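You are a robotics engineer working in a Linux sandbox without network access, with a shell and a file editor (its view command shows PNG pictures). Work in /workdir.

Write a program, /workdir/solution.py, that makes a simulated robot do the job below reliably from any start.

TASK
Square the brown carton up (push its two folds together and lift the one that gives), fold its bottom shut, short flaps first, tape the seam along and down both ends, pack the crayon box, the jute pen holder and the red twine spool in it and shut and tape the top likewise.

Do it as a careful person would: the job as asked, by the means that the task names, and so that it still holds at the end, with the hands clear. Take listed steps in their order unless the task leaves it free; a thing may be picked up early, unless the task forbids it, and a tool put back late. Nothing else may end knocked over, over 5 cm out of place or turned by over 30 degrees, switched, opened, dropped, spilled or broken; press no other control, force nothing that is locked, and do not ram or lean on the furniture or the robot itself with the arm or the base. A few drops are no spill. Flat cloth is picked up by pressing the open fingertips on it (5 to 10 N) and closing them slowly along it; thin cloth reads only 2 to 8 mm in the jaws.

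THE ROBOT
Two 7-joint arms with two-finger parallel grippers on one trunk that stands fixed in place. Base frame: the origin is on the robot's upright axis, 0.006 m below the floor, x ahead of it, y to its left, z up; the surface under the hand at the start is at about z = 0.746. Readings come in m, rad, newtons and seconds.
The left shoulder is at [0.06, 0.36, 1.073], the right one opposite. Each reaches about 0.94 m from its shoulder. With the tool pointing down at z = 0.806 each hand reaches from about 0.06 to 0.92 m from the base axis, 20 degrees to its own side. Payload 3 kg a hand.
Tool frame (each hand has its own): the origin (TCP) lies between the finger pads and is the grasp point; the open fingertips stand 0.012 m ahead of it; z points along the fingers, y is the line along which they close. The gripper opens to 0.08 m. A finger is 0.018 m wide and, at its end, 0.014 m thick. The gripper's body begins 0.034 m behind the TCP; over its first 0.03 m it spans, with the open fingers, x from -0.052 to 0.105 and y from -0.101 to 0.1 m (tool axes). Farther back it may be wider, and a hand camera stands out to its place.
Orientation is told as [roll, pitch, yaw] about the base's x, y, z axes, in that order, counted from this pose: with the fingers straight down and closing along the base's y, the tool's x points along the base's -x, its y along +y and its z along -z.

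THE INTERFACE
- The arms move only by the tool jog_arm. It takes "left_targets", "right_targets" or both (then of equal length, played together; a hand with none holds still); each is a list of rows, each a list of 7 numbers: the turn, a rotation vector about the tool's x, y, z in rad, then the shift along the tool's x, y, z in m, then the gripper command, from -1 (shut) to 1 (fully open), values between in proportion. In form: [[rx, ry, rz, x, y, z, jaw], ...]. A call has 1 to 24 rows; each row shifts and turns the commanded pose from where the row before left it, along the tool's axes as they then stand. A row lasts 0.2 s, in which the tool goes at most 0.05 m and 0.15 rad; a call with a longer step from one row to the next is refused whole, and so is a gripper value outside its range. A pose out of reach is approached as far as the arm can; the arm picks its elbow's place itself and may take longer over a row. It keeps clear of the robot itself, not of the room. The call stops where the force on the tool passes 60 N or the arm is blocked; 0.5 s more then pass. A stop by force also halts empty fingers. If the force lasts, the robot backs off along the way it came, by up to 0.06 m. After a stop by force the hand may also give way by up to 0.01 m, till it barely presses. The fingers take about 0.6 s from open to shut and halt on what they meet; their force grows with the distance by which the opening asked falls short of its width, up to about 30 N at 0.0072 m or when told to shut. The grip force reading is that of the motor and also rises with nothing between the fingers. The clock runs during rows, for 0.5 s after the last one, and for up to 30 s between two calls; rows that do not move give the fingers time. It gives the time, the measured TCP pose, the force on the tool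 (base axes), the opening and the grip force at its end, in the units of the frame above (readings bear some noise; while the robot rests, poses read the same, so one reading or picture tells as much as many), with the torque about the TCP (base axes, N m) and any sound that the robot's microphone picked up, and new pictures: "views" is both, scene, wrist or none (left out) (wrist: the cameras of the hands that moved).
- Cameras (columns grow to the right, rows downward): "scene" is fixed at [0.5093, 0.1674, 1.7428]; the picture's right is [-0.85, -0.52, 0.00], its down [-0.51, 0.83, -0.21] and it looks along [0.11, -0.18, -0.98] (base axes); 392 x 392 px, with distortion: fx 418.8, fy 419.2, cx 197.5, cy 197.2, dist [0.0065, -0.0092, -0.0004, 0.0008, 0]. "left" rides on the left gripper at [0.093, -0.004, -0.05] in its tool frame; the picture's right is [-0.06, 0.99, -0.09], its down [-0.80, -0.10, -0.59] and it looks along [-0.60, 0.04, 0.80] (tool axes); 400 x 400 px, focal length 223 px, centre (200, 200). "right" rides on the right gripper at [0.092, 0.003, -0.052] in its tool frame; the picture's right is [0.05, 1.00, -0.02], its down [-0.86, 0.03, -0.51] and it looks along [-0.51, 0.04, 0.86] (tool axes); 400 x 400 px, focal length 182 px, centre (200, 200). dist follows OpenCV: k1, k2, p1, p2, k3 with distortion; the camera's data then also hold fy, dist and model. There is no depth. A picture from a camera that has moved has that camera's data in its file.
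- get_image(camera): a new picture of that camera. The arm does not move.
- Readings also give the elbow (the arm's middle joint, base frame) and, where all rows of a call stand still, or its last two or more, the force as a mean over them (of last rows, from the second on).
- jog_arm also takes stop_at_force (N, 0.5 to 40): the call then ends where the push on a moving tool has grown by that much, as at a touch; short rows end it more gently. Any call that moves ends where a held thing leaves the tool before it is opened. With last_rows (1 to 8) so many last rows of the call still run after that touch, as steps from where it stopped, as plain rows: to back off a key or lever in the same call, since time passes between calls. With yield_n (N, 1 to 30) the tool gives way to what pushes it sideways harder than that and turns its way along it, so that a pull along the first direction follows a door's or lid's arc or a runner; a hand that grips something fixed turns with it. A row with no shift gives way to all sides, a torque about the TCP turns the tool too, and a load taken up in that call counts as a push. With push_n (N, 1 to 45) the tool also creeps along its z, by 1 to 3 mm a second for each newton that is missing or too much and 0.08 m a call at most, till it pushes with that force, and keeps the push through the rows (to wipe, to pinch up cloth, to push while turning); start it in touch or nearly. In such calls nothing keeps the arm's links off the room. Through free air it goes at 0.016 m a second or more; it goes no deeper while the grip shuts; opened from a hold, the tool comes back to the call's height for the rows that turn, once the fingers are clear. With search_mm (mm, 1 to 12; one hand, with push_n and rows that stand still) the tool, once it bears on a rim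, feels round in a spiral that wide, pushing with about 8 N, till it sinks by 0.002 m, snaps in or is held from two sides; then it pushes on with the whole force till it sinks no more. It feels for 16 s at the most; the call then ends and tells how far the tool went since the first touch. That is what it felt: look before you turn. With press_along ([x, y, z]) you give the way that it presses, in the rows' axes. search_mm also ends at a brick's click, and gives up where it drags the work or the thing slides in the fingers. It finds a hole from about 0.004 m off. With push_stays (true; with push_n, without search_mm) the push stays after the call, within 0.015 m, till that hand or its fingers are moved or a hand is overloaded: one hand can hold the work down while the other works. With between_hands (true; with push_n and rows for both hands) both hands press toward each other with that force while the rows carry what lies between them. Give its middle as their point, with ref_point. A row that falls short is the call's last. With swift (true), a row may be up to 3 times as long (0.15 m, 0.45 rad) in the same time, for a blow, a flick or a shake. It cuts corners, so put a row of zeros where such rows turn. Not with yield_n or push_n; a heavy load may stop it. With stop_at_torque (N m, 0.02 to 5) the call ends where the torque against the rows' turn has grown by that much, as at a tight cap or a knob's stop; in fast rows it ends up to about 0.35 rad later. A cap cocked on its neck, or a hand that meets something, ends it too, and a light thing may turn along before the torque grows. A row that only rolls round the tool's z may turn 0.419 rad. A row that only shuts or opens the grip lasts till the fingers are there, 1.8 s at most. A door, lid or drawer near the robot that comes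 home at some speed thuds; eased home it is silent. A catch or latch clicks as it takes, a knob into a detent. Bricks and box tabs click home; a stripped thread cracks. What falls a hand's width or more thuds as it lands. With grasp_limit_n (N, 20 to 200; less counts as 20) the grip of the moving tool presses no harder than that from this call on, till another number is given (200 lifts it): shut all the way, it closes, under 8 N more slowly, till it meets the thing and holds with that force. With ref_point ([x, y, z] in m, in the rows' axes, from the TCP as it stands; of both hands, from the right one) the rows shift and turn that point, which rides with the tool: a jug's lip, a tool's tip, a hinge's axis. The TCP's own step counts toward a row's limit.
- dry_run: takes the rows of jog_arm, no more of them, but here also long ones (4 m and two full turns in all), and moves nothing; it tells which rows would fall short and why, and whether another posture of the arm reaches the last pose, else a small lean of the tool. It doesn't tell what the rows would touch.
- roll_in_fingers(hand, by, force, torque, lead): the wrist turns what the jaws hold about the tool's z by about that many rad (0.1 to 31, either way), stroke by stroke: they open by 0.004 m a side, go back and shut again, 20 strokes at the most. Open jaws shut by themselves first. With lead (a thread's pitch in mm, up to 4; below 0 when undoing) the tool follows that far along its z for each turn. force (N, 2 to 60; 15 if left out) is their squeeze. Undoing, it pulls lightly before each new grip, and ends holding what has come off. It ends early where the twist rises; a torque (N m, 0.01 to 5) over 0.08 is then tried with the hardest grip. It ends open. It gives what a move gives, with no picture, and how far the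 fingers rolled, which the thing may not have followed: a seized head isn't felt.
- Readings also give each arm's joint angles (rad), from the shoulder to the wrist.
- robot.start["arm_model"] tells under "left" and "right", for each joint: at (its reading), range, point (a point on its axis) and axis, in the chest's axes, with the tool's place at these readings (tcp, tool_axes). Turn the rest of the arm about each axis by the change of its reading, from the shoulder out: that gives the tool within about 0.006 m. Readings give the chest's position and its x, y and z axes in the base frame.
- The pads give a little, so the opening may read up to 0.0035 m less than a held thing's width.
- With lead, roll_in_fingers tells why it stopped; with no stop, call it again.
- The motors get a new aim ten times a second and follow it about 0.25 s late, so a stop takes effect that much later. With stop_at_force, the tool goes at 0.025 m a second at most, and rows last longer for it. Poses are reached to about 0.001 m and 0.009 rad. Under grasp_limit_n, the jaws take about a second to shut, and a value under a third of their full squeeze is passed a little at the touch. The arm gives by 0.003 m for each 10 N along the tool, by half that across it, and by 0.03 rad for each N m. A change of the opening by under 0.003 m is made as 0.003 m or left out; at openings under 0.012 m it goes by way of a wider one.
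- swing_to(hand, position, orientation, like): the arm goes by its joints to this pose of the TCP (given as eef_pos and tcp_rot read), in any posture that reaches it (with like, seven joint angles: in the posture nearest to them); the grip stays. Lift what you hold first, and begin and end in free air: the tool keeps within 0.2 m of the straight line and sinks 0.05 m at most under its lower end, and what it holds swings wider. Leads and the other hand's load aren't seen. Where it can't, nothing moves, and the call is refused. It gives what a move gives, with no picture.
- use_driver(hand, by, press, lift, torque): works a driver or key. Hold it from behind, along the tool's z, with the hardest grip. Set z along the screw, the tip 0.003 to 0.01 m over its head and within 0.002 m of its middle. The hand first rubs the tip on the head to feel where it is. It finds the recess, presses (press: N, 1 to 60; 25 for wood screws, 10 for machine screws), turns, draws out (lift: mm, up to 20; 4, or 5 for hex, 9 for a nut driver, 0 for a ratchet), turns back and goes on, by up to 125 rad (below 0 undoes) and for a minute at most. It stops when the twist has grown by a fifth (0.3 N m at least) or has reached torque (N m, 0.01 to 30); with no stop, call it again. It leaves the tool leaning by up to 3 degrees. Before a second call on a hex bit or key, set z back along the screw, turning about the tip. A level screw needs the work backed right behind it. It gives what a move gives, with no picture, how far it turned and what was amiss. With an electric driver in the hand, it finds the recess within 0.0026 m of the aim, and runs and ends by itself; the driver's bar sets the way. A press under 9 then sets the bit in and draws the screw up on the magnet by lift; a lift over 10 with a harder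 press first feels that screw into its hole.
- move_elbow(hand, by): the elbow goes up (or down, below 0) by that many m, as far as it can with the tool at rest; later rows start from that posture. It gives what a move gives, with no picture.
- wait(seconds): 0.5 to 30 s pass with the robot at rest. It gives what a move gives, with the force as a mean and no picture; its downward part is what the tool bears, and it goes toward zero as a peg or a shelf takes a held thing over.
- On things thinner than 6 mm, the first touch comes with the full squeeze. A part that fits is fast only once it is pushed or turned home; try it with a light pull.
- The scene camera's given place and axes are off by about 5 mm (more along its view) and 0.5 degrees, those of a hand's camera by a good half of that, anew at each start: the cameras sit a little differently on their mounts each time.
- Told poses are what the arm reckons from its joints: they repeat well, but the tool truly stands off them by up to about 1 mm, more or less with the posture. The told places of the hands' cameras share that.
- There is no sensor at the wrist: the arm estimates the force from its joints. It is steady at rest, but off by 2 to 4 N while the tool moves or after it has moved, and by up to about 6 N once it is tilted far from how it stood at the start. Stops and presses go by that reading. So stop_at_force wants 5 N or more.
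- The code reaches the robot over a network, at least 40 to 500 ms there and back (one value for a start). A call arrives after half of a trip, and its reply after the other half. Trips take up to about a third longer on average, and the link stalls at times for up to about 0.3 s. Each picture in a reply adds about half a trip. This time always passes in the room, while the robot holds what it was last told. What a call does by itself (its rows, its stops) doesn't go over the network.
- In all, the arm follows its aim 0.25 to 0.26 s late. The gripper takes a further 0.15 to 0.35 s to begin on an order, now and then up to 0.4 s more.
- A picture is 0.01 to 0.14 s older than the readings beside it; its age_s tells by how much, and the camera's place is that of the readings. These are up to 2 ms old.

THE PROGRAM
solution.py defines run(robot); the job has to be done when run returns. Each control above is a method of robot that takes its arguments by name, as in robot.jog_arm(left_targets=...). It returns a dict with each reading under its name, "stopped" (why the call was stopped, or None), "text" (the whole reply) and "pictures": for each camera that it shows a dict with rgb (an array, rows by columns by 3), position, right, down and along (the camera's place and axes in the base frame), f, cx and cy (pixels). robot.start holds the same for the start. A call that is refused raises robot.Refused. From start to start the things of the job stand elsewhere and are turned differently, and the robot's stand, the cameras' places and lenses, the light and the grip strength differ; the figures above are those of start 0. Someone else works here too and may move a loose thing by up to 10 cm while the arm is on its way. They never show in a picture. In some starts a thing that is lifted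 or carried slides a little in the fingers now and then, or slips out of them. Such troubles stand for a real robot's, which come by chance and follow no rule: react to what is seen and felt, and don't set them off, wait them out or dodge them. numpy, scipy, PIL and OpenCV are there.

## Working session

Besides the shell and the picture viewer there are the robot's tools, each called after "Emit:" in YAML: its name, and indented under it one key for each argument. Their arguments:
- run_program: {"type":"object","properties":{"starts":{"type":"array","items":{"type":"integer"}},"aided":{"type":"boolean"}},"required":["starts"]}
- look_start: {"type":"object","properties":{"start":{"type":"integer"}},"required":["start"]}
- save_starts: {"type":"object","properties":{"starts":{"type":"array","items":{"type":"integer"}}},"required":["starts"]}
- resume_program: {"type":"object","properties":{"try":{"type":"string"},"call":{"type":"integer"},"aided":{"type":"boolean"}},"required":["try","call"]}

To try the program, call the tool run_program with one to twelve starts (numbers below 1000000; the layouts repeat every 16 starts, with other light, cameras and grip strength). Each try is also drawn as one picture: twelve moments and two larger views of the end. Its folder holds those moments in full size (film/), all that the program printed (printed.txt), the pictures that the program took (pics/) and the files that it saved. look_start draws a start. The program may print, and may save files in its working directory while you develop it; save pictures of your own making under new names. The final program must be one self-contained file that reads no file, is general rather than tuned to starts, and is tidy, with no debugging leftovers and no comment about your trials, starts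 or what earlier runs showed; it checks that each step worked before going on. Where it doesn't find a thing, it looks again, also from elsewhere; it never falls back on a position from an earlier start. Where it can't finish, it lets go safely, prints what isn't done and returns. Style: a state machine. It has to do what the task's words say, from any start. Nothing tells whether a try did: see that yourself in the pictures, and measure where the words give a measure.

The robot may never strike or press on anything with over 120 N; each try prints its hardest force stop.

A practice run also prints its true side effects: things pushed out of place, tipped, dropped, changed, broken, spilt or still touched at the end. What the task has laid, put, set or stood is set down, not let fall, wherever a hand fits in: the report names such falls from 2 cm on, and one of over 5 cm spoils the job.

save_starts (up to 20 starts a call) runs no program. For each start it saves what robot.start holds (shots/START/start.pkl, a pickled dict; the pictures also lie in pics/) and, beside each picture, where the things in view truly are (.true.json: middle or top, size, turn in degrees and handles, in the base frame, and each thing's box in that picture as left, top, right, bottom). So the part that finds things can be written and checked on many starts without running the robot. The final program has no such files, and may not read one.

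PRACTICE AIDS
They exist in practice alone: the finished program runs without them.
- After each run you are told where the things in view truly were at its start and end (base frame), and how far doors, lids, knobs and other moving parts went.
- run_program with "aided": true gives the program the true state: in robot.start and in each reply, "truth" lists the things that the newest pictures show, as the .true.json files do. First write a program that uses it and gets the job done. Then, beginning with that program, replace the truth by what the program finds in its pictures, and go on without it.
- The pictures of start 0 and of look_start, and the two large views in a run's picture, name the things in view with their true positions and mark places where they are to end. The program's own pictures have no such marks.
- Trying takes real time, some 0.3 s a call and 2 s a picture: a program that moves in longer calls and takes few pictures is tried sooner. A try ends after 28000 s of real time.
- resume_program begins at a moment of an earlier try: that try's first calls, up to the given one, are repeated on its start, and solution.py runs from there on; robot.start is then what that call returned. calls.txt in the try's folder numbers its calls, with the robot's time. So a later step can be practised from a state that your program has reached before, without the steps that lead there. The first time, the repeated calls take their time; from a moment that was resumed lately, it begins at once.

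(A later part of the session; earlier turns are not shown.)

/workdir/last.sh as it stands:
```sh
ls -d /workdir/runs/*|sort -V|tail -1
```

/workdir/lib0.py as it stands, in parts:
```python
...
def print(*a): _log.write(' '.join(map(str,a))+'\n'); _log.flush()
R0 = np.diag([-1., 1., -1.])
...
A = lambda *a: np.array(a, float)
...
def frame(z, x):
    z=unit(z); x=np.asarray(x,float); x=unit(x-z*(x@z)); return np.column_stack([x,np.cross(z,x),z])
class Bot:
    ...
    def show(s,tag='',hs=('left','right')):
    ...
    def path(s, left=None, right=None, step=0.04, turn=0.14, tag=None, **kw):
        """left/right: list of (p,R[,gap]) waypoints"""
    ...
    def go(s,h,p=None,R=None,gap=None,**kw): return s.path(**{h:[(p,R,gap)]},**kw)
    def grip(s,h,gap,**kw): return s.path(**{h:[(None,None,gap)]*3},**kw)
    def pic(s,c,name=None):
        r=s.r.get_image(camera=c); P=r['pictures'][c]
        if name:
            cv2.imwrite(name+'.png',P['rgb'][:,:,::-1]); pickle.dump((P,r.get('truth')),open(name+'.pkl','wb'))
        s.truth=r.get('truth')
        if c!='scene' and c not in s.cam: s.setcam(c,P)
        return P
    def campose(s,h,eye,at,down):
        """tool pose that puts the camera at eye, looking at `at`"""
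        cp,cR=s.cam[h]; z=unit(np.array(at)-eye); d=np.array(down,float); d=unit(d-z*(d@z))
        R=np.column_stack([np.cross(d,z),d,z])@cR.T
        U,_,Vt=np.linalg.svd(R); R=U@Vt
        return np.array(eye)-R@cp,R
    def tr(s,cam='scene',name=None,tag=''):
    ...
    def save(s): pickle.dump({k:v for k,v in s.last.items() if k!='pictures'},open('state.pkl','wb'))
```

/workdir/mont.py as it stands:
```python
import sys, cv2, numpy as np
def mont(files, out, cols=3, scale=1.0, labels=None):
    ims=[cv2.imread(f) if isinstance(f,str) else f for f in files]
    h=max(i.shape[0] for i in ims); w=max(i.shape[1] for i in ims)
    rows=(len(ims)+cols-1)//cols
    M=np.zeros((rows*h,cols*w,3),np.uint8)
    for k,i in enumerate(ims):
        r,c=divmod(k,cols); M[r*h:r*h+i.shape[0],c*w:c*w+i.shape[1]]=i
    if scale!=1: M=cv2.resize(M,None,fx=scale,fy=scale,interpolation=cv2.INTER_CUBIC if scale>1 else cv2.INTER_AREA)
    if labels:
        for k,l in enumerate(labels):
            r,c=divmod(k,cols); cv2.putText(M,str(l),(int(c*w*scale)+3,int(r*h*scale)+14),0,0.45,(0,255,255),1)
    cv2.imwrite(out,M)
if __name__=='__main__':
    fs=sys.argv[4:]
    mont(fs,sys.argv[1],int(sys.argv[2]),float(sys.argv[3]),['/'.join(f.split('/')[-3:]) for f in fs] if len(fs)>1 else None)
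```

Emit:
resume_program:
  try: "025_start1"
  call: 31
  aided: true

```text
start 1: the program ran to its end; ended at 116 s after 16 calls; force stops 0; side effects: none; picture: runs/026_start1/film.png
truly, at the start (base frame, m): brown carton middle [0.614, 0.016, 0.749], turned -86.0 degrees; crayon box middle [0.757, 0.284, 0.76], turned -97.0 degrees; brown carton inside top [0.567, 0.013, 0.825], turned -86.0 degrees; jute pen holder middle [0.503, 0.285, 0.783], turned 88.0 degrees; red twine spool middle [0.667, 0.366, 0.768], turned -141.0 degrees; brown carton back bottom flap middle [0.534, -0.14, 0.758], turned to 0.0 degrees (shut 90.0, open 0.0); brown carton front bottom flap middle [0.523, 0.01, 0.749], turned to 0.0 degrees (shut 90.0, open 0.0); brown carton left bottom flap middle [0.524, 0.045, 0.755], turned to 0.0 degrees (shut 90.0, open 0.0); brown carton right bottom flap middle [0.54, -0.174, 0.751], turned to -0.0 degrees (shut 90.0, open 0.0); brown carton back wall middle [0.625, -0.133, 0.758], turned to 178.0 degrees (shut 90.0, open 0.0); brown carton left wall middle [0.611, 0.051, 0.755], turned to 2.0 degrees (shut 90.0, open 0.0); brown carton right wall middle [0.627, -0.168, 0.751], turned to 2.0 degrees (shut 90.0, open 0.0); brown carton back top flap middle [0.716, -0.127, 0.758], turned to 0.0 degrees (shut 90.0, open 0.0); brown carton front top flap middle [0.705, 0.023, 0.749], turned to 0.0 degrees (shut 90.0, open 0.0); brown carton left top flap middle [0.699, 0.058, 0.755], turned to 0.0 degrees (shut 90.0, open 0.0); brown carton right top flap middle [0.714, -0.162, 0.751], turned to -0.0 degrees (shut 90.0, open 0.0)
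truly, at the end (base frame, m): brown carton middle [0.602, -0.049, 0.876], turned 0.0 degrees; jute pen holder middle [0.503, 0.285, 0.783], turned 88.0 degrees; brown carton front bottom flap middle [0.602, -0.022, 0.956], turned to 46.2 degrees (shut 90.0, open 0.0); brown carton back bottom flap middle [0.603, 0.077, 0.956], turned to 45.1 degrees (shut 90.0, open 0.0); brown carton back wall middle [0.603, 0.104, 0.876], turned to 90.7 degrees (shut 90.0, open 0.0); brown carton left bottom flap middle [0.529, 0.027, 0.927], turned to 87.2 degrees (shut 90.0, open 0.0); brown carton left wall middle [0.491, 0.027, 0.876], turned to 89.3 degrees (shut 90.0, open 0.0); brown carton front top flap middle [0.602, -0.049, 0.785], turned to 0.9 degrees (shut 90.0, open 0.0); brown carton back top flap middle [0.603, 0.104, 0.785], turned to 0.5 degrees (shut 90.0, open 0.0); brown carton left top flap middle [0.491, 0.027, 0.789], turned to 0.0 degrees (shut 90.0, open 0.0); brown carton right top flap middle [0.714, 0.028, 0.789], turned to -0.0 degrees (shut 90.0, open 0.0); red tape gun middle [0.602, -0.341, 0.776], turned -38.0 degrees; carton leaflet middle [0.928, -0.021, 0.88], turned -90.0 degrees
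truly, parts that move: brown carton back bottom flap turns from 90 (shut) to 0 (open) degrees: 0 at the start, 0 to 89.1 on the way, 45.1 at the end; brown carton front bottom flap turns from 90 (shut) to 0 (open) degrees: 0 at the start, 0 to 90.3 on the way, 46.2 at the end; brown carton left bottom flap turns from 90 (shut) to 0 (open) degrees: 0 at the start, 0 to 160 on the way, 87.2 at the end; brown carton right bottom flap turns from 90 (shut) to 0 (open) degrees: -0 at the start, -0 to 159.4 on the way, 87.1 at the end; brown carton back wall turns from 90 (shut) to 0 (open) degrees: 178 at the start, 87.2 to 178 on the way, 90.7 at the end; brown carton left wall turns from 90 (shut) to 0 (open) degrees: 2 at the start, 2 to 92.8 on the way, 89.3 at the end; brown carton right wall turns from 90 (shut) to 0 (open) degrees: 2 at the start, 2 to 92.8 on the way, 89.3 at the end; brown carton back top flap turns from 90 (shut) to 0 (open) degrees: 0 at the start, 0 to 2.3 on the way, 0.5 at the end
```

```bash
cd /workdir && cut -c1-330 $(./last.sh)/log.txt; cat runs/008_start1/solution.py | sed -n '/^def run/,$p'
```

```text
[up] t=82  | l 550,330,1100 e=0,0,0 r=0 F=1,0,1 g=60 | r 500,-201,1100 e=0,-1,0 r=0 F=1,0,-1 g=60 
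 T  LB=84 RB=84 FT=1 LW=88 RW=88 carton:487,14,876 yaw -92.0 tilt 90
[pinch] t=89  | r 486,14,989 e=-1,0,0 r=0 F=-1,-1,2 g=3 
[yawed] t=94  | r 599,-47,989 e=-1,0,0 r=0 F=-3,-1,3 g=3 
 T  LB=84 RB=84 BT=2 FT=-1 LW=87 RW=87 carton:598,-48,876 yaw 0.0 tilt 90
[pre] t=100  | l 599,143,993 e=1,0,-1 r=0 F=1,0,0 g=60 | r 597,-85,993 e=-1,-1,-1 r=0 F=0,0,-2 g=60 
 T  LB=84 RB=84 BT=2 FT=-1 LW=87 RW=87 carton:598,-48,876 yaw 0.0 tilt 90
[15] t=103  | l 599,109,991 e=1,2,0 r=0 F=0,6,2 g=60 | r 597,-51,992 e=-1,-2,1 r=0 F=-1,-7,-1 g=60 
 T  BB=12 FB=12 LB=84 RB=84 BT=2 FT=-1 LW=88 RW=88 carton:601,-48,876 yaw 0.0 tilt 90
[30] t=104  | l 599,95,986 e=1,2,1 r=0 F=-2,6,5 g=60 | r 598,-38,986 e=0,-3,1 r=0 F=1,-7,3 g=60 
 T  BB=27 FB=27 LB=85 RB=85 BT=2 LW=89 RW=89 carton:602,-48,876 yaw 0.0 tilt 90
[45] t=106  | l 599,83,978 e=1,1,3 r=0 F=-2,3,9 g=60 | r 599,-26,978 e=1,-2,3 r=0 F=3,-6,6 g=60 
 T  BB=42 FB=43 LB=86 RB=86 BT=1 LW=90 RW=90 carton:603,-49,876 yaw 0.0 tilt 90
[60] t=108  | l 599,75,967 e=1,0,4 r=1 F=0,0,10 g=60 | r 598,-18,968 e=0,0,4 r=0 F=1,-2,10 g=60 
 T  BB=55 FB=56 LB=87 RB=87 BT=1 LW=90 RW=90 carton:603,-49,876 yaw 0.0 tilt 90
[75] t=109  | l 599,72,959 e=1,-1,4 r=0 F=0,-3,11 g=60 | r 598,-14,960 e=0,1,5 r=0 F=4,1,9 g=60 
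 T  BB=69 FB=70 LB=88 RB=88 BT=1 LW=90 RW=90 carton:603,-49,876 yaw 0.0 tilt 90
[90] t=110  | l 599,71,950 e=1,-2,4 r=0 F=-1,-5,11 g=60 | r 598,-13,949 e=0,2,3 r=0 F=1,2,9 g=60 
 T  BB=83 FB=86 LB=89 RB=89 LW=90 RW=90 carton:603,-50,876 yaw 0.0 tilt 90
[96] t=111  | l 599,71,946 e=1,-3,4 r=1 F=1,-6,10 g=60 | r 597,-13,946 e=-1,3,4 r=1 F=2,5,10 g=60 
 T  BB=89 FB=90 LB=90 RB=90 LW=90 RW=90 carton:603,-50,876 yaw 0.0 tilt 90
[off] t=116  | l 598,163,1078 e=0,1,-1 r=0 F=0,0,1 g=60 | r 598,-104,1078 e=0,0,-1 r=0 F=-1,0,-3 g=60 
 T  BB=45 FB=46 LB=87 RB=87 FT=1 LW=89 RW=89 carton:602,-49,876 yaw 0.0 tilt 90
def run(robot):
    b=Bot(robot); b.names=('red tape gun',); b.verbose=1
    zt=0.747
    a=np.radians(-38); gx=A(np.cos(a),np.sin(a),0); gy=np.cross(Z,gx)
    H=A(0.602,-0.341,0.776)-0.0925*gx-0.0175*gy
    G=H+gx*0.052; R=frame(-Z,-gx)
    b.path(right=[(G+Z*0.15,R,0.06),(G,R)],tag='at')
    b.grip('right',0,tag='grip')
    b.go('right',G+Z*0.05,step=0.01,tag='lift'); b.tr('right','r0')
    b.go('right',G+Z*0.27,tag='lift')
    RT=frame(A(0,1,0),Z)
    b.go('right',A(0.55,-0.36,1.05),RT,tag='turn'); b.tr('right','r1')
    p,R=b.campose('left',A(0.53,-0.12,0.90),A(0.53,-0.36,0.79),Z)
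    b.go('left',p,R,tag='cam'); b.tr('left','l0'); b.tr('scene','s0')
```

```bash
cd /workdir && cp e1.py e_long.py
cat >> lib1.py <<'E'
ROLL=A(-0.184,-0.036,0)
def gunpose(pt,psi,u=X):
    t=np.radians(psi); R=frame(np.cross(Z,u),Z*np.cos(t)-u*np.sin(t)); return (pt-R@ROLL,R)
E
cat > e1.py <<'E'
def run(robot):
    b=Bot(robot); zt=0.747; b.names=('brown carton','red tape gun')
    c=A(0.603,0.027,0.931)
    a=np.radians(-38); gx=A(np.cos(a),np.sin(a),0); gy=np.cross(Z,gx)
    G=A(0.602,-0.341,0.776)-0.0925*gx-0.0175*gy+gx*0.052; R=frame(-Z,-gx)
    b.path(left=[(A(0.55,0.2,1.1),R0,0.08)],right=[(G+Z*0.25,R0,0.06),(G+Z*0.15,R,0.06),(G,R)],tag='at')
    b.grip('right',0,tag='grip'); b.go('right',G+Z*0.05,step=0.01); b.go('right',G+Z*0.3)
    b.verbose=1
    b.path(right=[gunpose(A(0.62,-0.25,1.0),0),gunpose(A(0.75,0.027,1.0),-10)],tag='turn')
    b.verbose=0
    h=c-X*0.07
    b.path(left=[(h+Z*0.12,R0),(h+Z*0.06,R0)]); b.go('left',h+Z*0.004,step=0.006,tag='hold'); b.tr(None)
    b.hs=('left','right')
    b.path(right=[gunpose(c+A(0.14,0,-0.055),-20)],tag='far')
    b.save()
    b.path(right=[gunpose(c+A(0.118,0,-0.055),-20)],step=0.004,tag='press'); b.tr(None)
    b.path(right=[gunpose(c+A(0.118,0,-0.005),-20)],step=0.006,tag='up'); b.tr(None)
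    b.path(right=[gunpose(c+A(0.114,0,0.004),-15),gunpose(c+A(0.10,0,0.007),-5)],step=0.004,tag='edge'); b.tr(None)
    b.path(right=[gunpose(c+A(0.06,0,0.007),0)],step=0.006,tag='top'); b.tr(None)
    b.pic('left','l0'); b.pic('right','r0'); T=b.tr('scene','s0'); print(list(T))
E
cat lib0.py lib1.py e1.py > solution.py;  python3 fake.py 1 runs/026_start1/state.pkl 2>/dev/null | cut -c1-220
```

```text
 1 | l [0.55 0.2  1.1 ] err 0 marg 0.81(q4) q6min 0.87 low 1.16 q=[-0.2 -0.1  0.5  2.1  0.1  1.1  0.3] | r [ 0.56 -0.33  0.78] err 0 marg 0.68(q3) q6min 0.71 low 0.88 q=[-2.  -0.8  2.2  2.3  1.2  0.7 -0. ]
 2 | r [ 0.56 -0.33  0.78] err 0 marg 0.69(q3) q6min 0.72 low 0.88 q=[-2.  -0.8  2.2  2.3  1.2  0.7 -0.1]
 3 | r [ 0.56 -0.33  0.83] err 0 marg 0.74(q4) q6min 0.75 low 0.89 q=[-1.9 -0.8  2.   2.3  1.1  0.8 -0. ]
 4 | r [ 0.56 -0.33  1.08] err 0 marg 0.71(q4) q6min 0.87 low 0.96 q=[-1.4 -0.7  1.3  2.2  0.7  1.3  0.2]
 5 | r [0.82 0.03 1.17] err 0 marg 0.34(q1) q6min 1.35 low 1.17 q=[-2.5 -1.1  2.3  0.9  2.3  1.6  1.6]
 6 | l [0.53 0.03 0.99] err 0 marg 0.92(q4) q6min 0.92 low 1.09 q=[ 0.   0.2  0.6  2.1 -0.1  0.9  0.7]
 7 | l [0.53 0.03 0.94] err 0 marg 0.94(q4) q6min 0.79 low 1.03 q=[ 0.1  0.3  0.5  2.1 -0.2  0.8  0.7]
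 8 | r [0.84 0.03 1.04] err 0 marg 0.21(q1) q6min 1.51 low 1.04 q=[-2.7 -1.3  2.4  0.6  2.4  1.5  1.7]
 9 | r [0.82 0.03 1.04] err 0 marg 0.24(q1) q6min 1.54 low 1.04 q=[-2.5 -1.2  2.4  1.   2.3  1.6  1.6]
10 | r [0.82 0.03 1.09] err 0 marg 0.35(q1) q6min 1.60 low 1.04 q=[-2.5 -1.1  2.3  1.   2.3  1.6  1.6]
11 | r [0.75 0.03 1.12] err 0 marg 0.37(q1) q6min 1.61 low 1.09 q=[-2.3 -0.9  2.2  1.4  2.3  1.7  1.3]
12 | r [0.7  0.03 1.12] err 0 marg 0.60(q5) q6min 1.70 low 1.12 q=[-2.1 -0.8  2.1  1.7  2.2  1.7  1.1]
```

Emit:
resume_program:
  try: "026_start1"
  call: 47
  aided: true

```text
start 1: the program ran to its end; ended at 152 s after 15 calls; force stops 0; side effects: carton back bottom is still touched; carton front bottom is still touched; tape gun is still touched; picture: runs/027_start1/film.png
truly, at the start (base frame, m): brown carton middle [0.614, 0.016, 0.749], turned -86.0 degrees; crayon box middle [0.757, 0.284, 0.76], turned -97.0 degrees; brown carton inside top [0.567, 0.013, 0.825], turned -86.0 degrees; jute pen holder middle [0.503, 0.285, 0.783], turned 88.0 degrees; red twine spool middle [0.667, 0.366, 0.768], turned -141.0 degrees; brown carton back bottom flap middle [0.534, -0.14, 0.758], turned to 0.0 degrees (shut 90.0, open 0.0); brown carton front bottom flap middle [0.523, 0.01, 0.749], turned to 0.0 degrees (shut 90.0, open 0.0); brown carton left bottom flap middle [0.524, 0.045, 0.755], turned to 0.0 degrees (shut 90.0, open 0.0); brown carton right bottom flap middle [0.54, -0.174, 0.751], turned to -0.0 degrees (shut 90.0, open 0.0); brown carton back wall middle [0.625, -0.133, 0.758], turned to 178.0 degrees (shut 90.0, open 0.0); brown carton left wall middle [0.611, 0.051, 0.755], turned to 2.0 degrees (shut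 90.0, open 0.0); brown carton right wall middle [0.627, -0.168, 0.751], turned to 2.0 degrees (shut 90.0, open 0.0); brown carton back top flap middle [0.716, -0.127, 0.758], turned to 0.0 degrees (shut 90.0, open 0.0); brown carton front top flap middle [0.705, 0.023, 0.749], turned to 0.0 degrees (shut 90.0, open 0.0); brown carton left top flap middle [0.699, 0.058, 0.755], turned to 0.0 degrees (shut 90.0, open 0.0); brown carton right top flap middle [0.714, -0.162, 0.751], turned to -0.0 degrees (shut 90.0, open 0.0)
truly, at the end (base frame, m): brown carton middle [0.602, -0.05, 0.876], turned 0.0 degrees; crayon box middle [0.757, 0.284, 0.76], turned -97.0 degrees; brown carton inside top [0.602, 0.027, 0.923], turned 0.0 degrees; jute pen holder middle [0.503, 0.285, 0.783], turned 88.0 degrees; red twine spool middle [0.667, 0.366, 0.768], turned -141.0 degrees; brown carton left bottom flap middle [0.529, 0.026, 0.925], turned to 90.0 degrees (shut 90.0, open 0.0); red tape gun middle [0.729, 0.028, 1.087], turned 0.0 degrees; brown carton front bottom flap middle [0.602, -0.012, 0.929], turned to 90.3 degrees (shut 90.0, open 0.0); brown carton left wall middle [0.491, 0.026, 0.876], turned to 89.4 degrees (shut 90.0, open 0.0); brown carton back bottom flap middle [0.603, 0.066, 0.929], turned to 90.3 degrees (shut 90.0, open 0.0); brown carton back wall middle [0.603, 0.104, 0.876], turned to 90.6 degrees (shut 90.0, open 0.0); brown carton right bottom flap middle [0.676, 0.028, 0.925], turned to 90.0 degrees (shut 90.0, open 0.0); brown carton left top flap middle [0.491, 0.026, 0.789], turned to 0.0 degrees (shut 90.0, open 0.0); brown carton front top flap middle [0.602, -0.049, 0.785], turned to 1.3 degrees (shut 90.0, open 0.0); brown carton right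 wall middle [0.714, 0.028, 0.876], turned to 89.4 degrees (shut 90.0, open 0.0); brown carton right top flap middle [0.714, 0.027, 0.789], turned to -0.0 degrees (shut 90.0, open 0.0)
truly, parts that move: brown carton back bottom flap turns from 90 (shut) to 0 (open) degrees: 0 at the start, 0 to 90.3 on the way, 90.3 at the end; brown carton front bottom flap turns from 90 (shut) to 0 (open) degrees: 0 at the start, 0 to 90.3 on the way, 90.3 at the end; brown carton left bottom flap turns from 90 (shut) to 0 (open) degrees: 0 at the start, 0 to 90 on the way, 90 at the end; brown carton right bottom flap turns from 90 (shut) to 0 (open) degrees: -0 at the start, -0 to 90 on the way, 90 at the end; brown carton back wall turns from 90 (shut) to 0 (open) degrees: 178 at the start, 90.1 to 178 on the way, 90.6 at the end; brown carton left wall turns from 90 (shut) to 0 (open) degrees: 2 at the start, 2 to 89.9 on the way, 89.4 at the end; brown carton right wall turns from 90 (shut) to 0 (open) degrees: 2 at the start, 2 to 89.9 on the way, 89.4 at the end; brown carton back top flap turns from 90 (shut) to 0 (open) degrees: 0 at the start, 0 to 2.3 on the way, 0.1 at the end
```

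```bash
cd /workdir && R=$(./last.sh); cut -c1-330 $R/log.txt; python3 mont.py v/a.png 3 1.3 $R/l0.png $R/r0.png $R/s0.png
```

```text
[at] t=121  | l 550,200,1100 e=0,0,0 r=0 F=1,-1,0 g=80 | r 559,-332,778 e=0,-2,1 r=0 F=-1,-2,0 g=60 
[grip] t=123  | r 559,-332,778 e=0,-2,2 r=0 F=-1,0,-1 g=22 
[turn] t=132  | r 818,28,1174 e=0,1,0 r=0 F=0,-2,-8 g=22 T=[0.46, -0.13, -0.17] q=[-2.54 -1.04  2.37  0.88  2.22  1.55  1.59] 
[hold] t=137  | l 534,26,943 e=1,-1,8 r=0 F=-2,1,19 g=79 
 T  BB=90 FB=90 LB=90 RB=90 FT=1 LW=89 RW=89 carton:602,-50,876 yaw 0.0 tilt 90 pe gun:827,29,1130 yaw -180.0 tilt 90
[far] t=139  | l 534,26,943 e=1,-1,8 r=0 F=-1,0,18 g=79 | r 839,28,1036 e=-1,1,-1 r=0 F=0,-2,-6 g=22 
[press] t=141  | l 534,26,943 e=1,-1,8 r=0 F=-2,1,19 g=79 | r 818,27,1036 e=0,0,0 r=1 F=5,0,-7 g=22 
 T  BB=90 FB=90 LB=90 RB=90 FT=1 LW=89 RW=89 carton:602,-50,876 yaw 0.0 tilt 90 pe gun:821,29,991 yaw -180.0 tilt 90
[up] t=143  | l 534,26,943 e=1,-1,8 r=0 F=-2,1,19 g=79 | r 818,27,1086 e=0,0,-1 r=1 F=4,0,-8 g=22 ['heard: rip, rip']
 T  BB=90 FB=90 LB=90 RB=90 FT=1 LW=89 RW=89 carton:602,-50,876 yaw 0.0 tilt 90 pe gun:821,29,1040 yaw -180.0 tilt 90
[edge] t=148  | l 534,26,943 e=1,-1,8 r=0 F=-2,2,19 g=79 | r 756,27,1120 e=1,0,2 r=2 F=7,0,-4 g=23 ['heard: rip']
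 T  BB=90 FB=90 LB=90 RB=90 FT=1 LW=89 RW=89 carton:602,-50,876 yaw 0.0 tilt 90 pe gun:772,28,1078 yaw -167.0 tilt 90
[top] t=150  | l 534,26,943 e=1,-1,8 r=0 F=-2,1,19 g=79 | r 701,27,1124 e=2,0,2 r=2 F=9,0,-2 g=27 
 T  BB=90 FB=90 LB=90 RB=90 FT=1 LW=89 RW=89 carton:602,-50,876 yaw 0.0 tilt 90 pe gun:729,28,1087 yaw 0.0 tilt 90
 T s0 BB=90 FB=90 LB=90 RB=90 FT=1 LW=89 RW=89 carton:602,-50,876 yaw 0.0 tilt 90 pe gun:729,28,1087 yaw 0.0 tilt 90
['brown carton', 'crayon box', 'inside', 'jute pen holder', 'red twine spool', 'left bottom flap', 'red tape gun', 'front bottom flap', 'left wall', 'back bottom flap', 'back wall', 'right bottom flap', 'left top flap', 'front top flap', 'right wall', 'right top flap']
```

View /workdir/v/a.png

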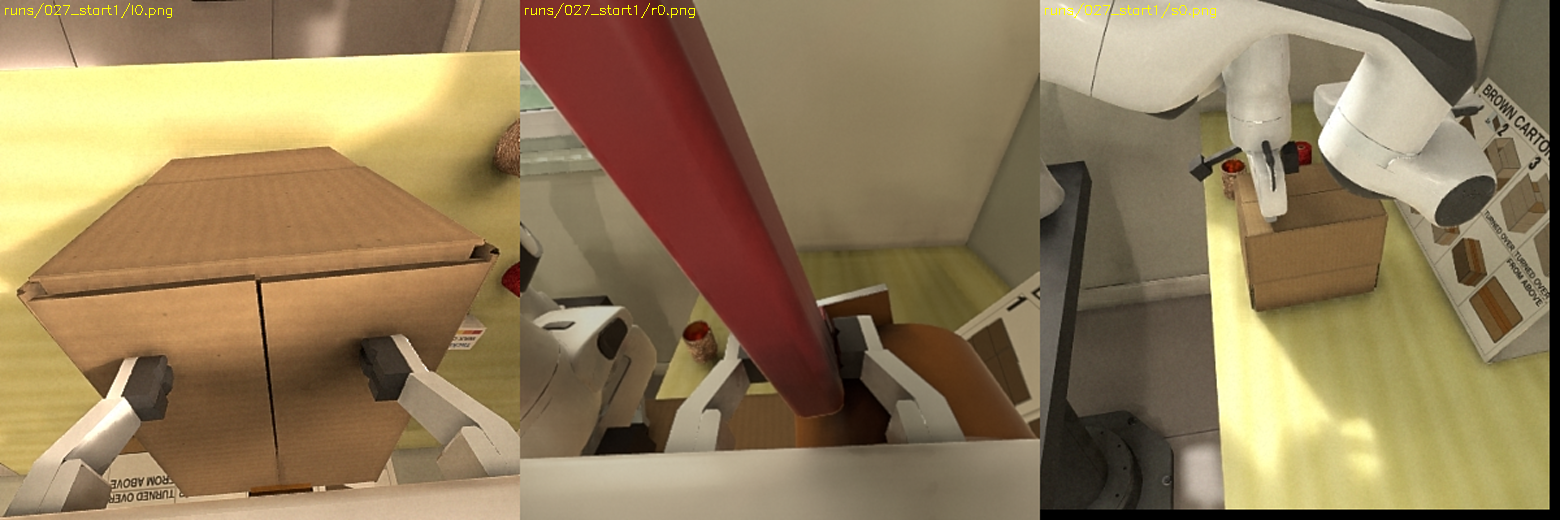

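```bash
cd /workdir && cp e1.py e_tape1.py
tail -16 runs/027_start1/calls.txt | tr '\n' ';'
cat > e1.py <<'E'
def run(robot):
    b=Bot(robot); zt=0.747; b.names=('red tape gun',); b.verbose=0
    c=A(0.603,0.027,0.931); b.show('start',['right'])
    def G(*L,**k):
        b.path(right=[gunpose(c+A(x,0,z),p) for x,z,p in L],tag=str(L[-1]),**k); print('      tq',b.last['right_wrist_torque'],b.last['right_grasp_force'])
    G((0.124,0.0,-20),(0.124,0.016,-20),step=0.004)
    G((0.10,0.018,-20),step=0.004)
    G((0.10,0.018,10),step=0.01)
    G((0.10,0.009,10),step=0.003)
    G((0.08,0.009,10),step=0.004)
    G((0.06,0.009,10),step=0.004); b.tr(None)
    G((0.04,0.009,5),step=0.004); b.tr(None)
    b.save()
    b.path(left=[(b.cmd['left'][0]+Z*0.06,None)],step=0.01); b.names=('brown carton',); b.tr(None)
    b.path(left=[(A(0.5,0.22,1.05),R0),b.campose('left',c+A(0.0,0.2,0.12),c+A(0.05,0,0.02),-Z)],tag='look')
    b.pic('left','l0'); b.tr(None)
E
cat lib0.py lib1.py e1.py > solution.py
```

```text
47 116.1 s jog_arm;48 121.0 s jog_arm;49 123.1 s jog_arm;50 124.9 s jog_arm;51 127.0 s jog_arm;52 132.4 s jog_arm;53 134.6 s jog_arm;54 137.3 s jog_arm;55 138.8 s jog_arm;56 140.8 s jog_arm;57 143.3 s jog_arm;58 147.8 s jog_arm;59 150.5 s jog_arm;60 150.7 s get_image;61 151.1 s get_image;62 151.4 s get_image;
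```

Emit:
resume_program:
  try: "027_start1"
  call: 57
  aided: true

```text
start 1: the program crashed; ended at 158 s after 8 calls; force stops 0; side effects: tape gun is still touched; picture: runs/028_start1/film.png
truly, at the start (base frame, m): brown carton middle [0.614, 0.016, 0.749], turned -86.0 degrees; crayon box middle [0.757, 0.284, 0.76], turned -97.0 degrees; brown carton inside top [0.567, 0.013, 0.825], turned -86.0 degrees; jute pen holder middle [0.503, 0.285, 0.783], turned 88.0 degrees; red twine spool middle [0.667, 0.366, 0.768], turned -141.0 degrees; brown carton back bottom flap middle [0.534, -0.14, 0.758], turned to 0.0 degrees (shut 90.0, open 0.0); brown carton front bottom flap middle [0.523, 0.01, 0.749], turned to 0.0 degrees (shut 90.0, open 0.0); brown carton left bottom flap middle [0.524, 0.045, 0.755], turned to 0.0 degrees (shut 90.0, open 0.0); brown carton right bottom flap middle [0.54, -0.174, 0.751], turned to -0.0 degrees (shut 90.0, open 0.0); brown carton back wall middle [0.625, -0.133, 0.758], turned to 178.0 degrees (shut 90.0, open 0.0); brown carton left wall middle [0.611, 0.051, 0.755], turned to 2.0 degrees (shut 90.0, open 0.0); brown carton right wall middle [0.627, -0.168, 0.751], turned to 2.0 degrees (shut 90.0, open 0.0); brown carton back top flap middle [0.716, -0.127, 0.758], turned to 0.0 degrees (shut 90.0, open 0.0); brown carton front top flap middle [0.705, 0.023, 0.749], turned to 0.0 degrees (shut 90.0, open 0.0); brown carton left top flap middle [0.699, 0.058, 0.755], turned to 0.0 degrees (shut 90.0, open 0.0); brown carton right top flap middle [0.714, -0.162, 0.751], turned to -0.0 degrees (shut 90.0, open 0.0)
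truly, at the end (base frame, m): brown carton middle [0.602, -0.05, 0.876], turned 0.0 degrees; brown carton inside top [0.602, 0.027, 0.923], turned 0.0 degrees; jute pen holder middle [0.503, 0.285, 0.783], turned 88.0 degrees; red tape gun middle [0.683, 0.029, 1.09], turned 6.0 degrees; brown carton left bottom flap middle [0.529, 0.026, 0.926], turned to 89.6 degrees (shut 90.0, open 0.0); brown carton front bottom flap middle [0.602, -0.012, 0.931], turned to 87.7 degrees (shut 90.0, open 0.0); brown carton back bottom flap middle [0.603, 0.066, 0.931], turned to 87.9 degrees (shut 90.0, open 0.0); brown carton left wall middle [0.491, 0.027, 0.876], turned to 89.3 degrees (shut 90.0, open 0.0); brown carton back wall middle [0.603, 0.104, 0.876], turned to 90.7 degrees (shut 90.0, open 0.0); brown carton left top flap middle [0.491, 0.027, 0.789], turned to 0.0 degrees (shut 90.0, open 0.0); brown carton front top flap middle [0.602, -0.049, 0.785], turned to 1.0 degrees (shut 90.0, open 0.0); brown carton back top flap middle [0.603, 0.104, 0.785], turned to 0.4 degrees (shut 90.0, open 0.0); brown carton right top flap middle [0.714, 0.028, 0.789], turned to -0.0 degrees (shut 90.0, open 0.0); carton leaflet middle [0.928, -0.021, 0.88], turned -90.0 degrees
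truly, parts that move: brown carton back bottom flap turns from 90 (shut) to 0 (open) degrees: 0 at the start, 0 to 90.3 on the way, 87.9 at the end; brown carton front bottom flap turns from 90 (shut) to 0 (open) degrees: 0 at the start, 0 to 90.3 on the way, 87.7 at the end; brown carton left bottom flap turns from 90 (shut) to 0 (open) degrees: 0 at the start, 0 to 90 on the way, 89.6 at the end; brown carton right bottom flap turns from 90 (shut) to 0 (open) degrees: -0 at the start, -0 to -0 on the way, -0 at the end; brown carton back wall turns from 90 (shut) to 0 (open) degrees: 178 at the start, 90.6 to 178 on the way, 90.7 at the end; brown carton left wall turns from 90 (shut) to 0 (open) degrees: 2 at the start, 2 to 89.4 on the way, 89.3 at the end; brown carton right wall turns from 90 (shut) to 0 (open) degrees: 2 at the start, 2 to 2 on the way, 2 at the end; brown carton back top flap turns from 90 (shut) to 0 (open) degrees: 0 at the start, 0 to 0.5 on the way, 0.4 at the end
Traceback (most recent call last):
  File "solution.py", line 157, in run
    b.path(left=[(A(0.5,0.22,1.05),R0),b.campose('left',c+A(0.0,0.2,0.12),c+A(0.05,0,0.02),-Z)],tag='look')
                                       ~~~~~~~~~^^^^^^^^^^^^^^^^^^^^^^^^^^^^^^^^^^^^^^^^^^^^^^
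  File "solution.py", line 82, in campose
    cp,cR=s.cam[h]; z=unit(np.array(at)-eye); d=np.array(down,float); d=unit(d-z*(d@z))
          ~~~~~^^^
KeyError: 'left'
```

```bash
cd /workdir && R=$(./last.sh); cut -c1-330 $R/log.txt; python3 mont.py v/a.png 1 1.8 $R/l0.png
```

```text
[start] t=143  | r 818,27,1085 e=0,0,0 r=0 F=4,0,-8 g=22 ['heard: rip, rip']
[(0.124, 0.016, -20)] t=145  | r 824,27,1107 e=0,0,0 r=2 F=0,-1,-7 g=22 
      tq [0.38, -0.13, -0.16] 34.2
[(0.1, 0.018, -20)] t=148  | r 800,28,1110 e=0,1,0 r=2 F=2,0,-7 g=22 
      tq [0.52, -0.21, 0.14] 34.2
[(0.1, 0.018, 10)] t=150  | r 707,27,1139 e=1,0,2 r=1 F=1,1,-8 g=22 
      tq [0.44, 0.02, 0.03] 34.3
[(0.1, 0.009, 10)] t=152  | r 706,28,1130 e=0,1,3 r=1 F=0,0,-6 g=22 
      tq [0.34, -0.01, -0.03] 34.3
[(0.08, 0.009, 10)] t=154  | r 687,27,1130 e=0,0,3 r=1 F=0,-1,-7 g=22 
      tq [0.46, -0.08, 0.01] 33.8
[(0.06, 0.009, 10)] t=155  | r 667,27,1132 e=1,0,4 r=1 F=1,-2,-7 g=22 
      tq [0.4, 0.03, -0.04] 34.4
 T  BB=90 FB=90 LB=90 FT=1 LW=89 pe gun:690,29,1093 yaw 4.0 tilt 91
[(0.04, 0.009, 5)] t=156  | r 663,28,1131 e=0,1,4 r=1 F=0,-2,-7 g=22 
      tq [0.49, -0.02, 0.03] 34.3
 T  BB=90 FB=90 LB=90 FT=1 LW=89 pe gun:683,30,1090 yaw 6.0 tilt 90
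 T  BB=88 FB=88 LB=90 FT=1 LW=89 carton:602,-50,876 yaw 0.0 tilt 90[ WARN:0@0.007] global loadsave.cpp:275 findDecoder imread_('/workdir/runs/028_start1/l0.png'): can't open/read file: check file path/integrity
Traceback (most recent call last):
  File "/workdir/mont.py", line 16, in <module>
    mont(fs,sys.argv[1],int(sys.argv[2]),float(sys.argv[3]),['/'.join(f.split('/')[-3:]) for f in fs] if len(fs)>1 else None)
    ~~~~^^^^^^^^^^^^^^^^^^^^^^^^^^^^^^^^^^^^^^^^^^^^^^^^^^^^^^^^^^^^^^^^^^^^^^^^^^^^^^^^^^^^^^^^^^^^^^^^^^^^^^^^^^^^^^^^^^^^^
  File "/workdir/mont.py", line 4, in mont
    h=max(i.shape[0] for i in ims); w=max(i.shape[1] for i in ims)
  File "/workdir/mont.py", line 4, in <genexpr>
    h=max(i.shape[0] for i in ims); w=max(i.shape[1] for i in ims)
          ^^^^^^^
AttributeError: 'NoneType' object has no attribute 'shape'
```

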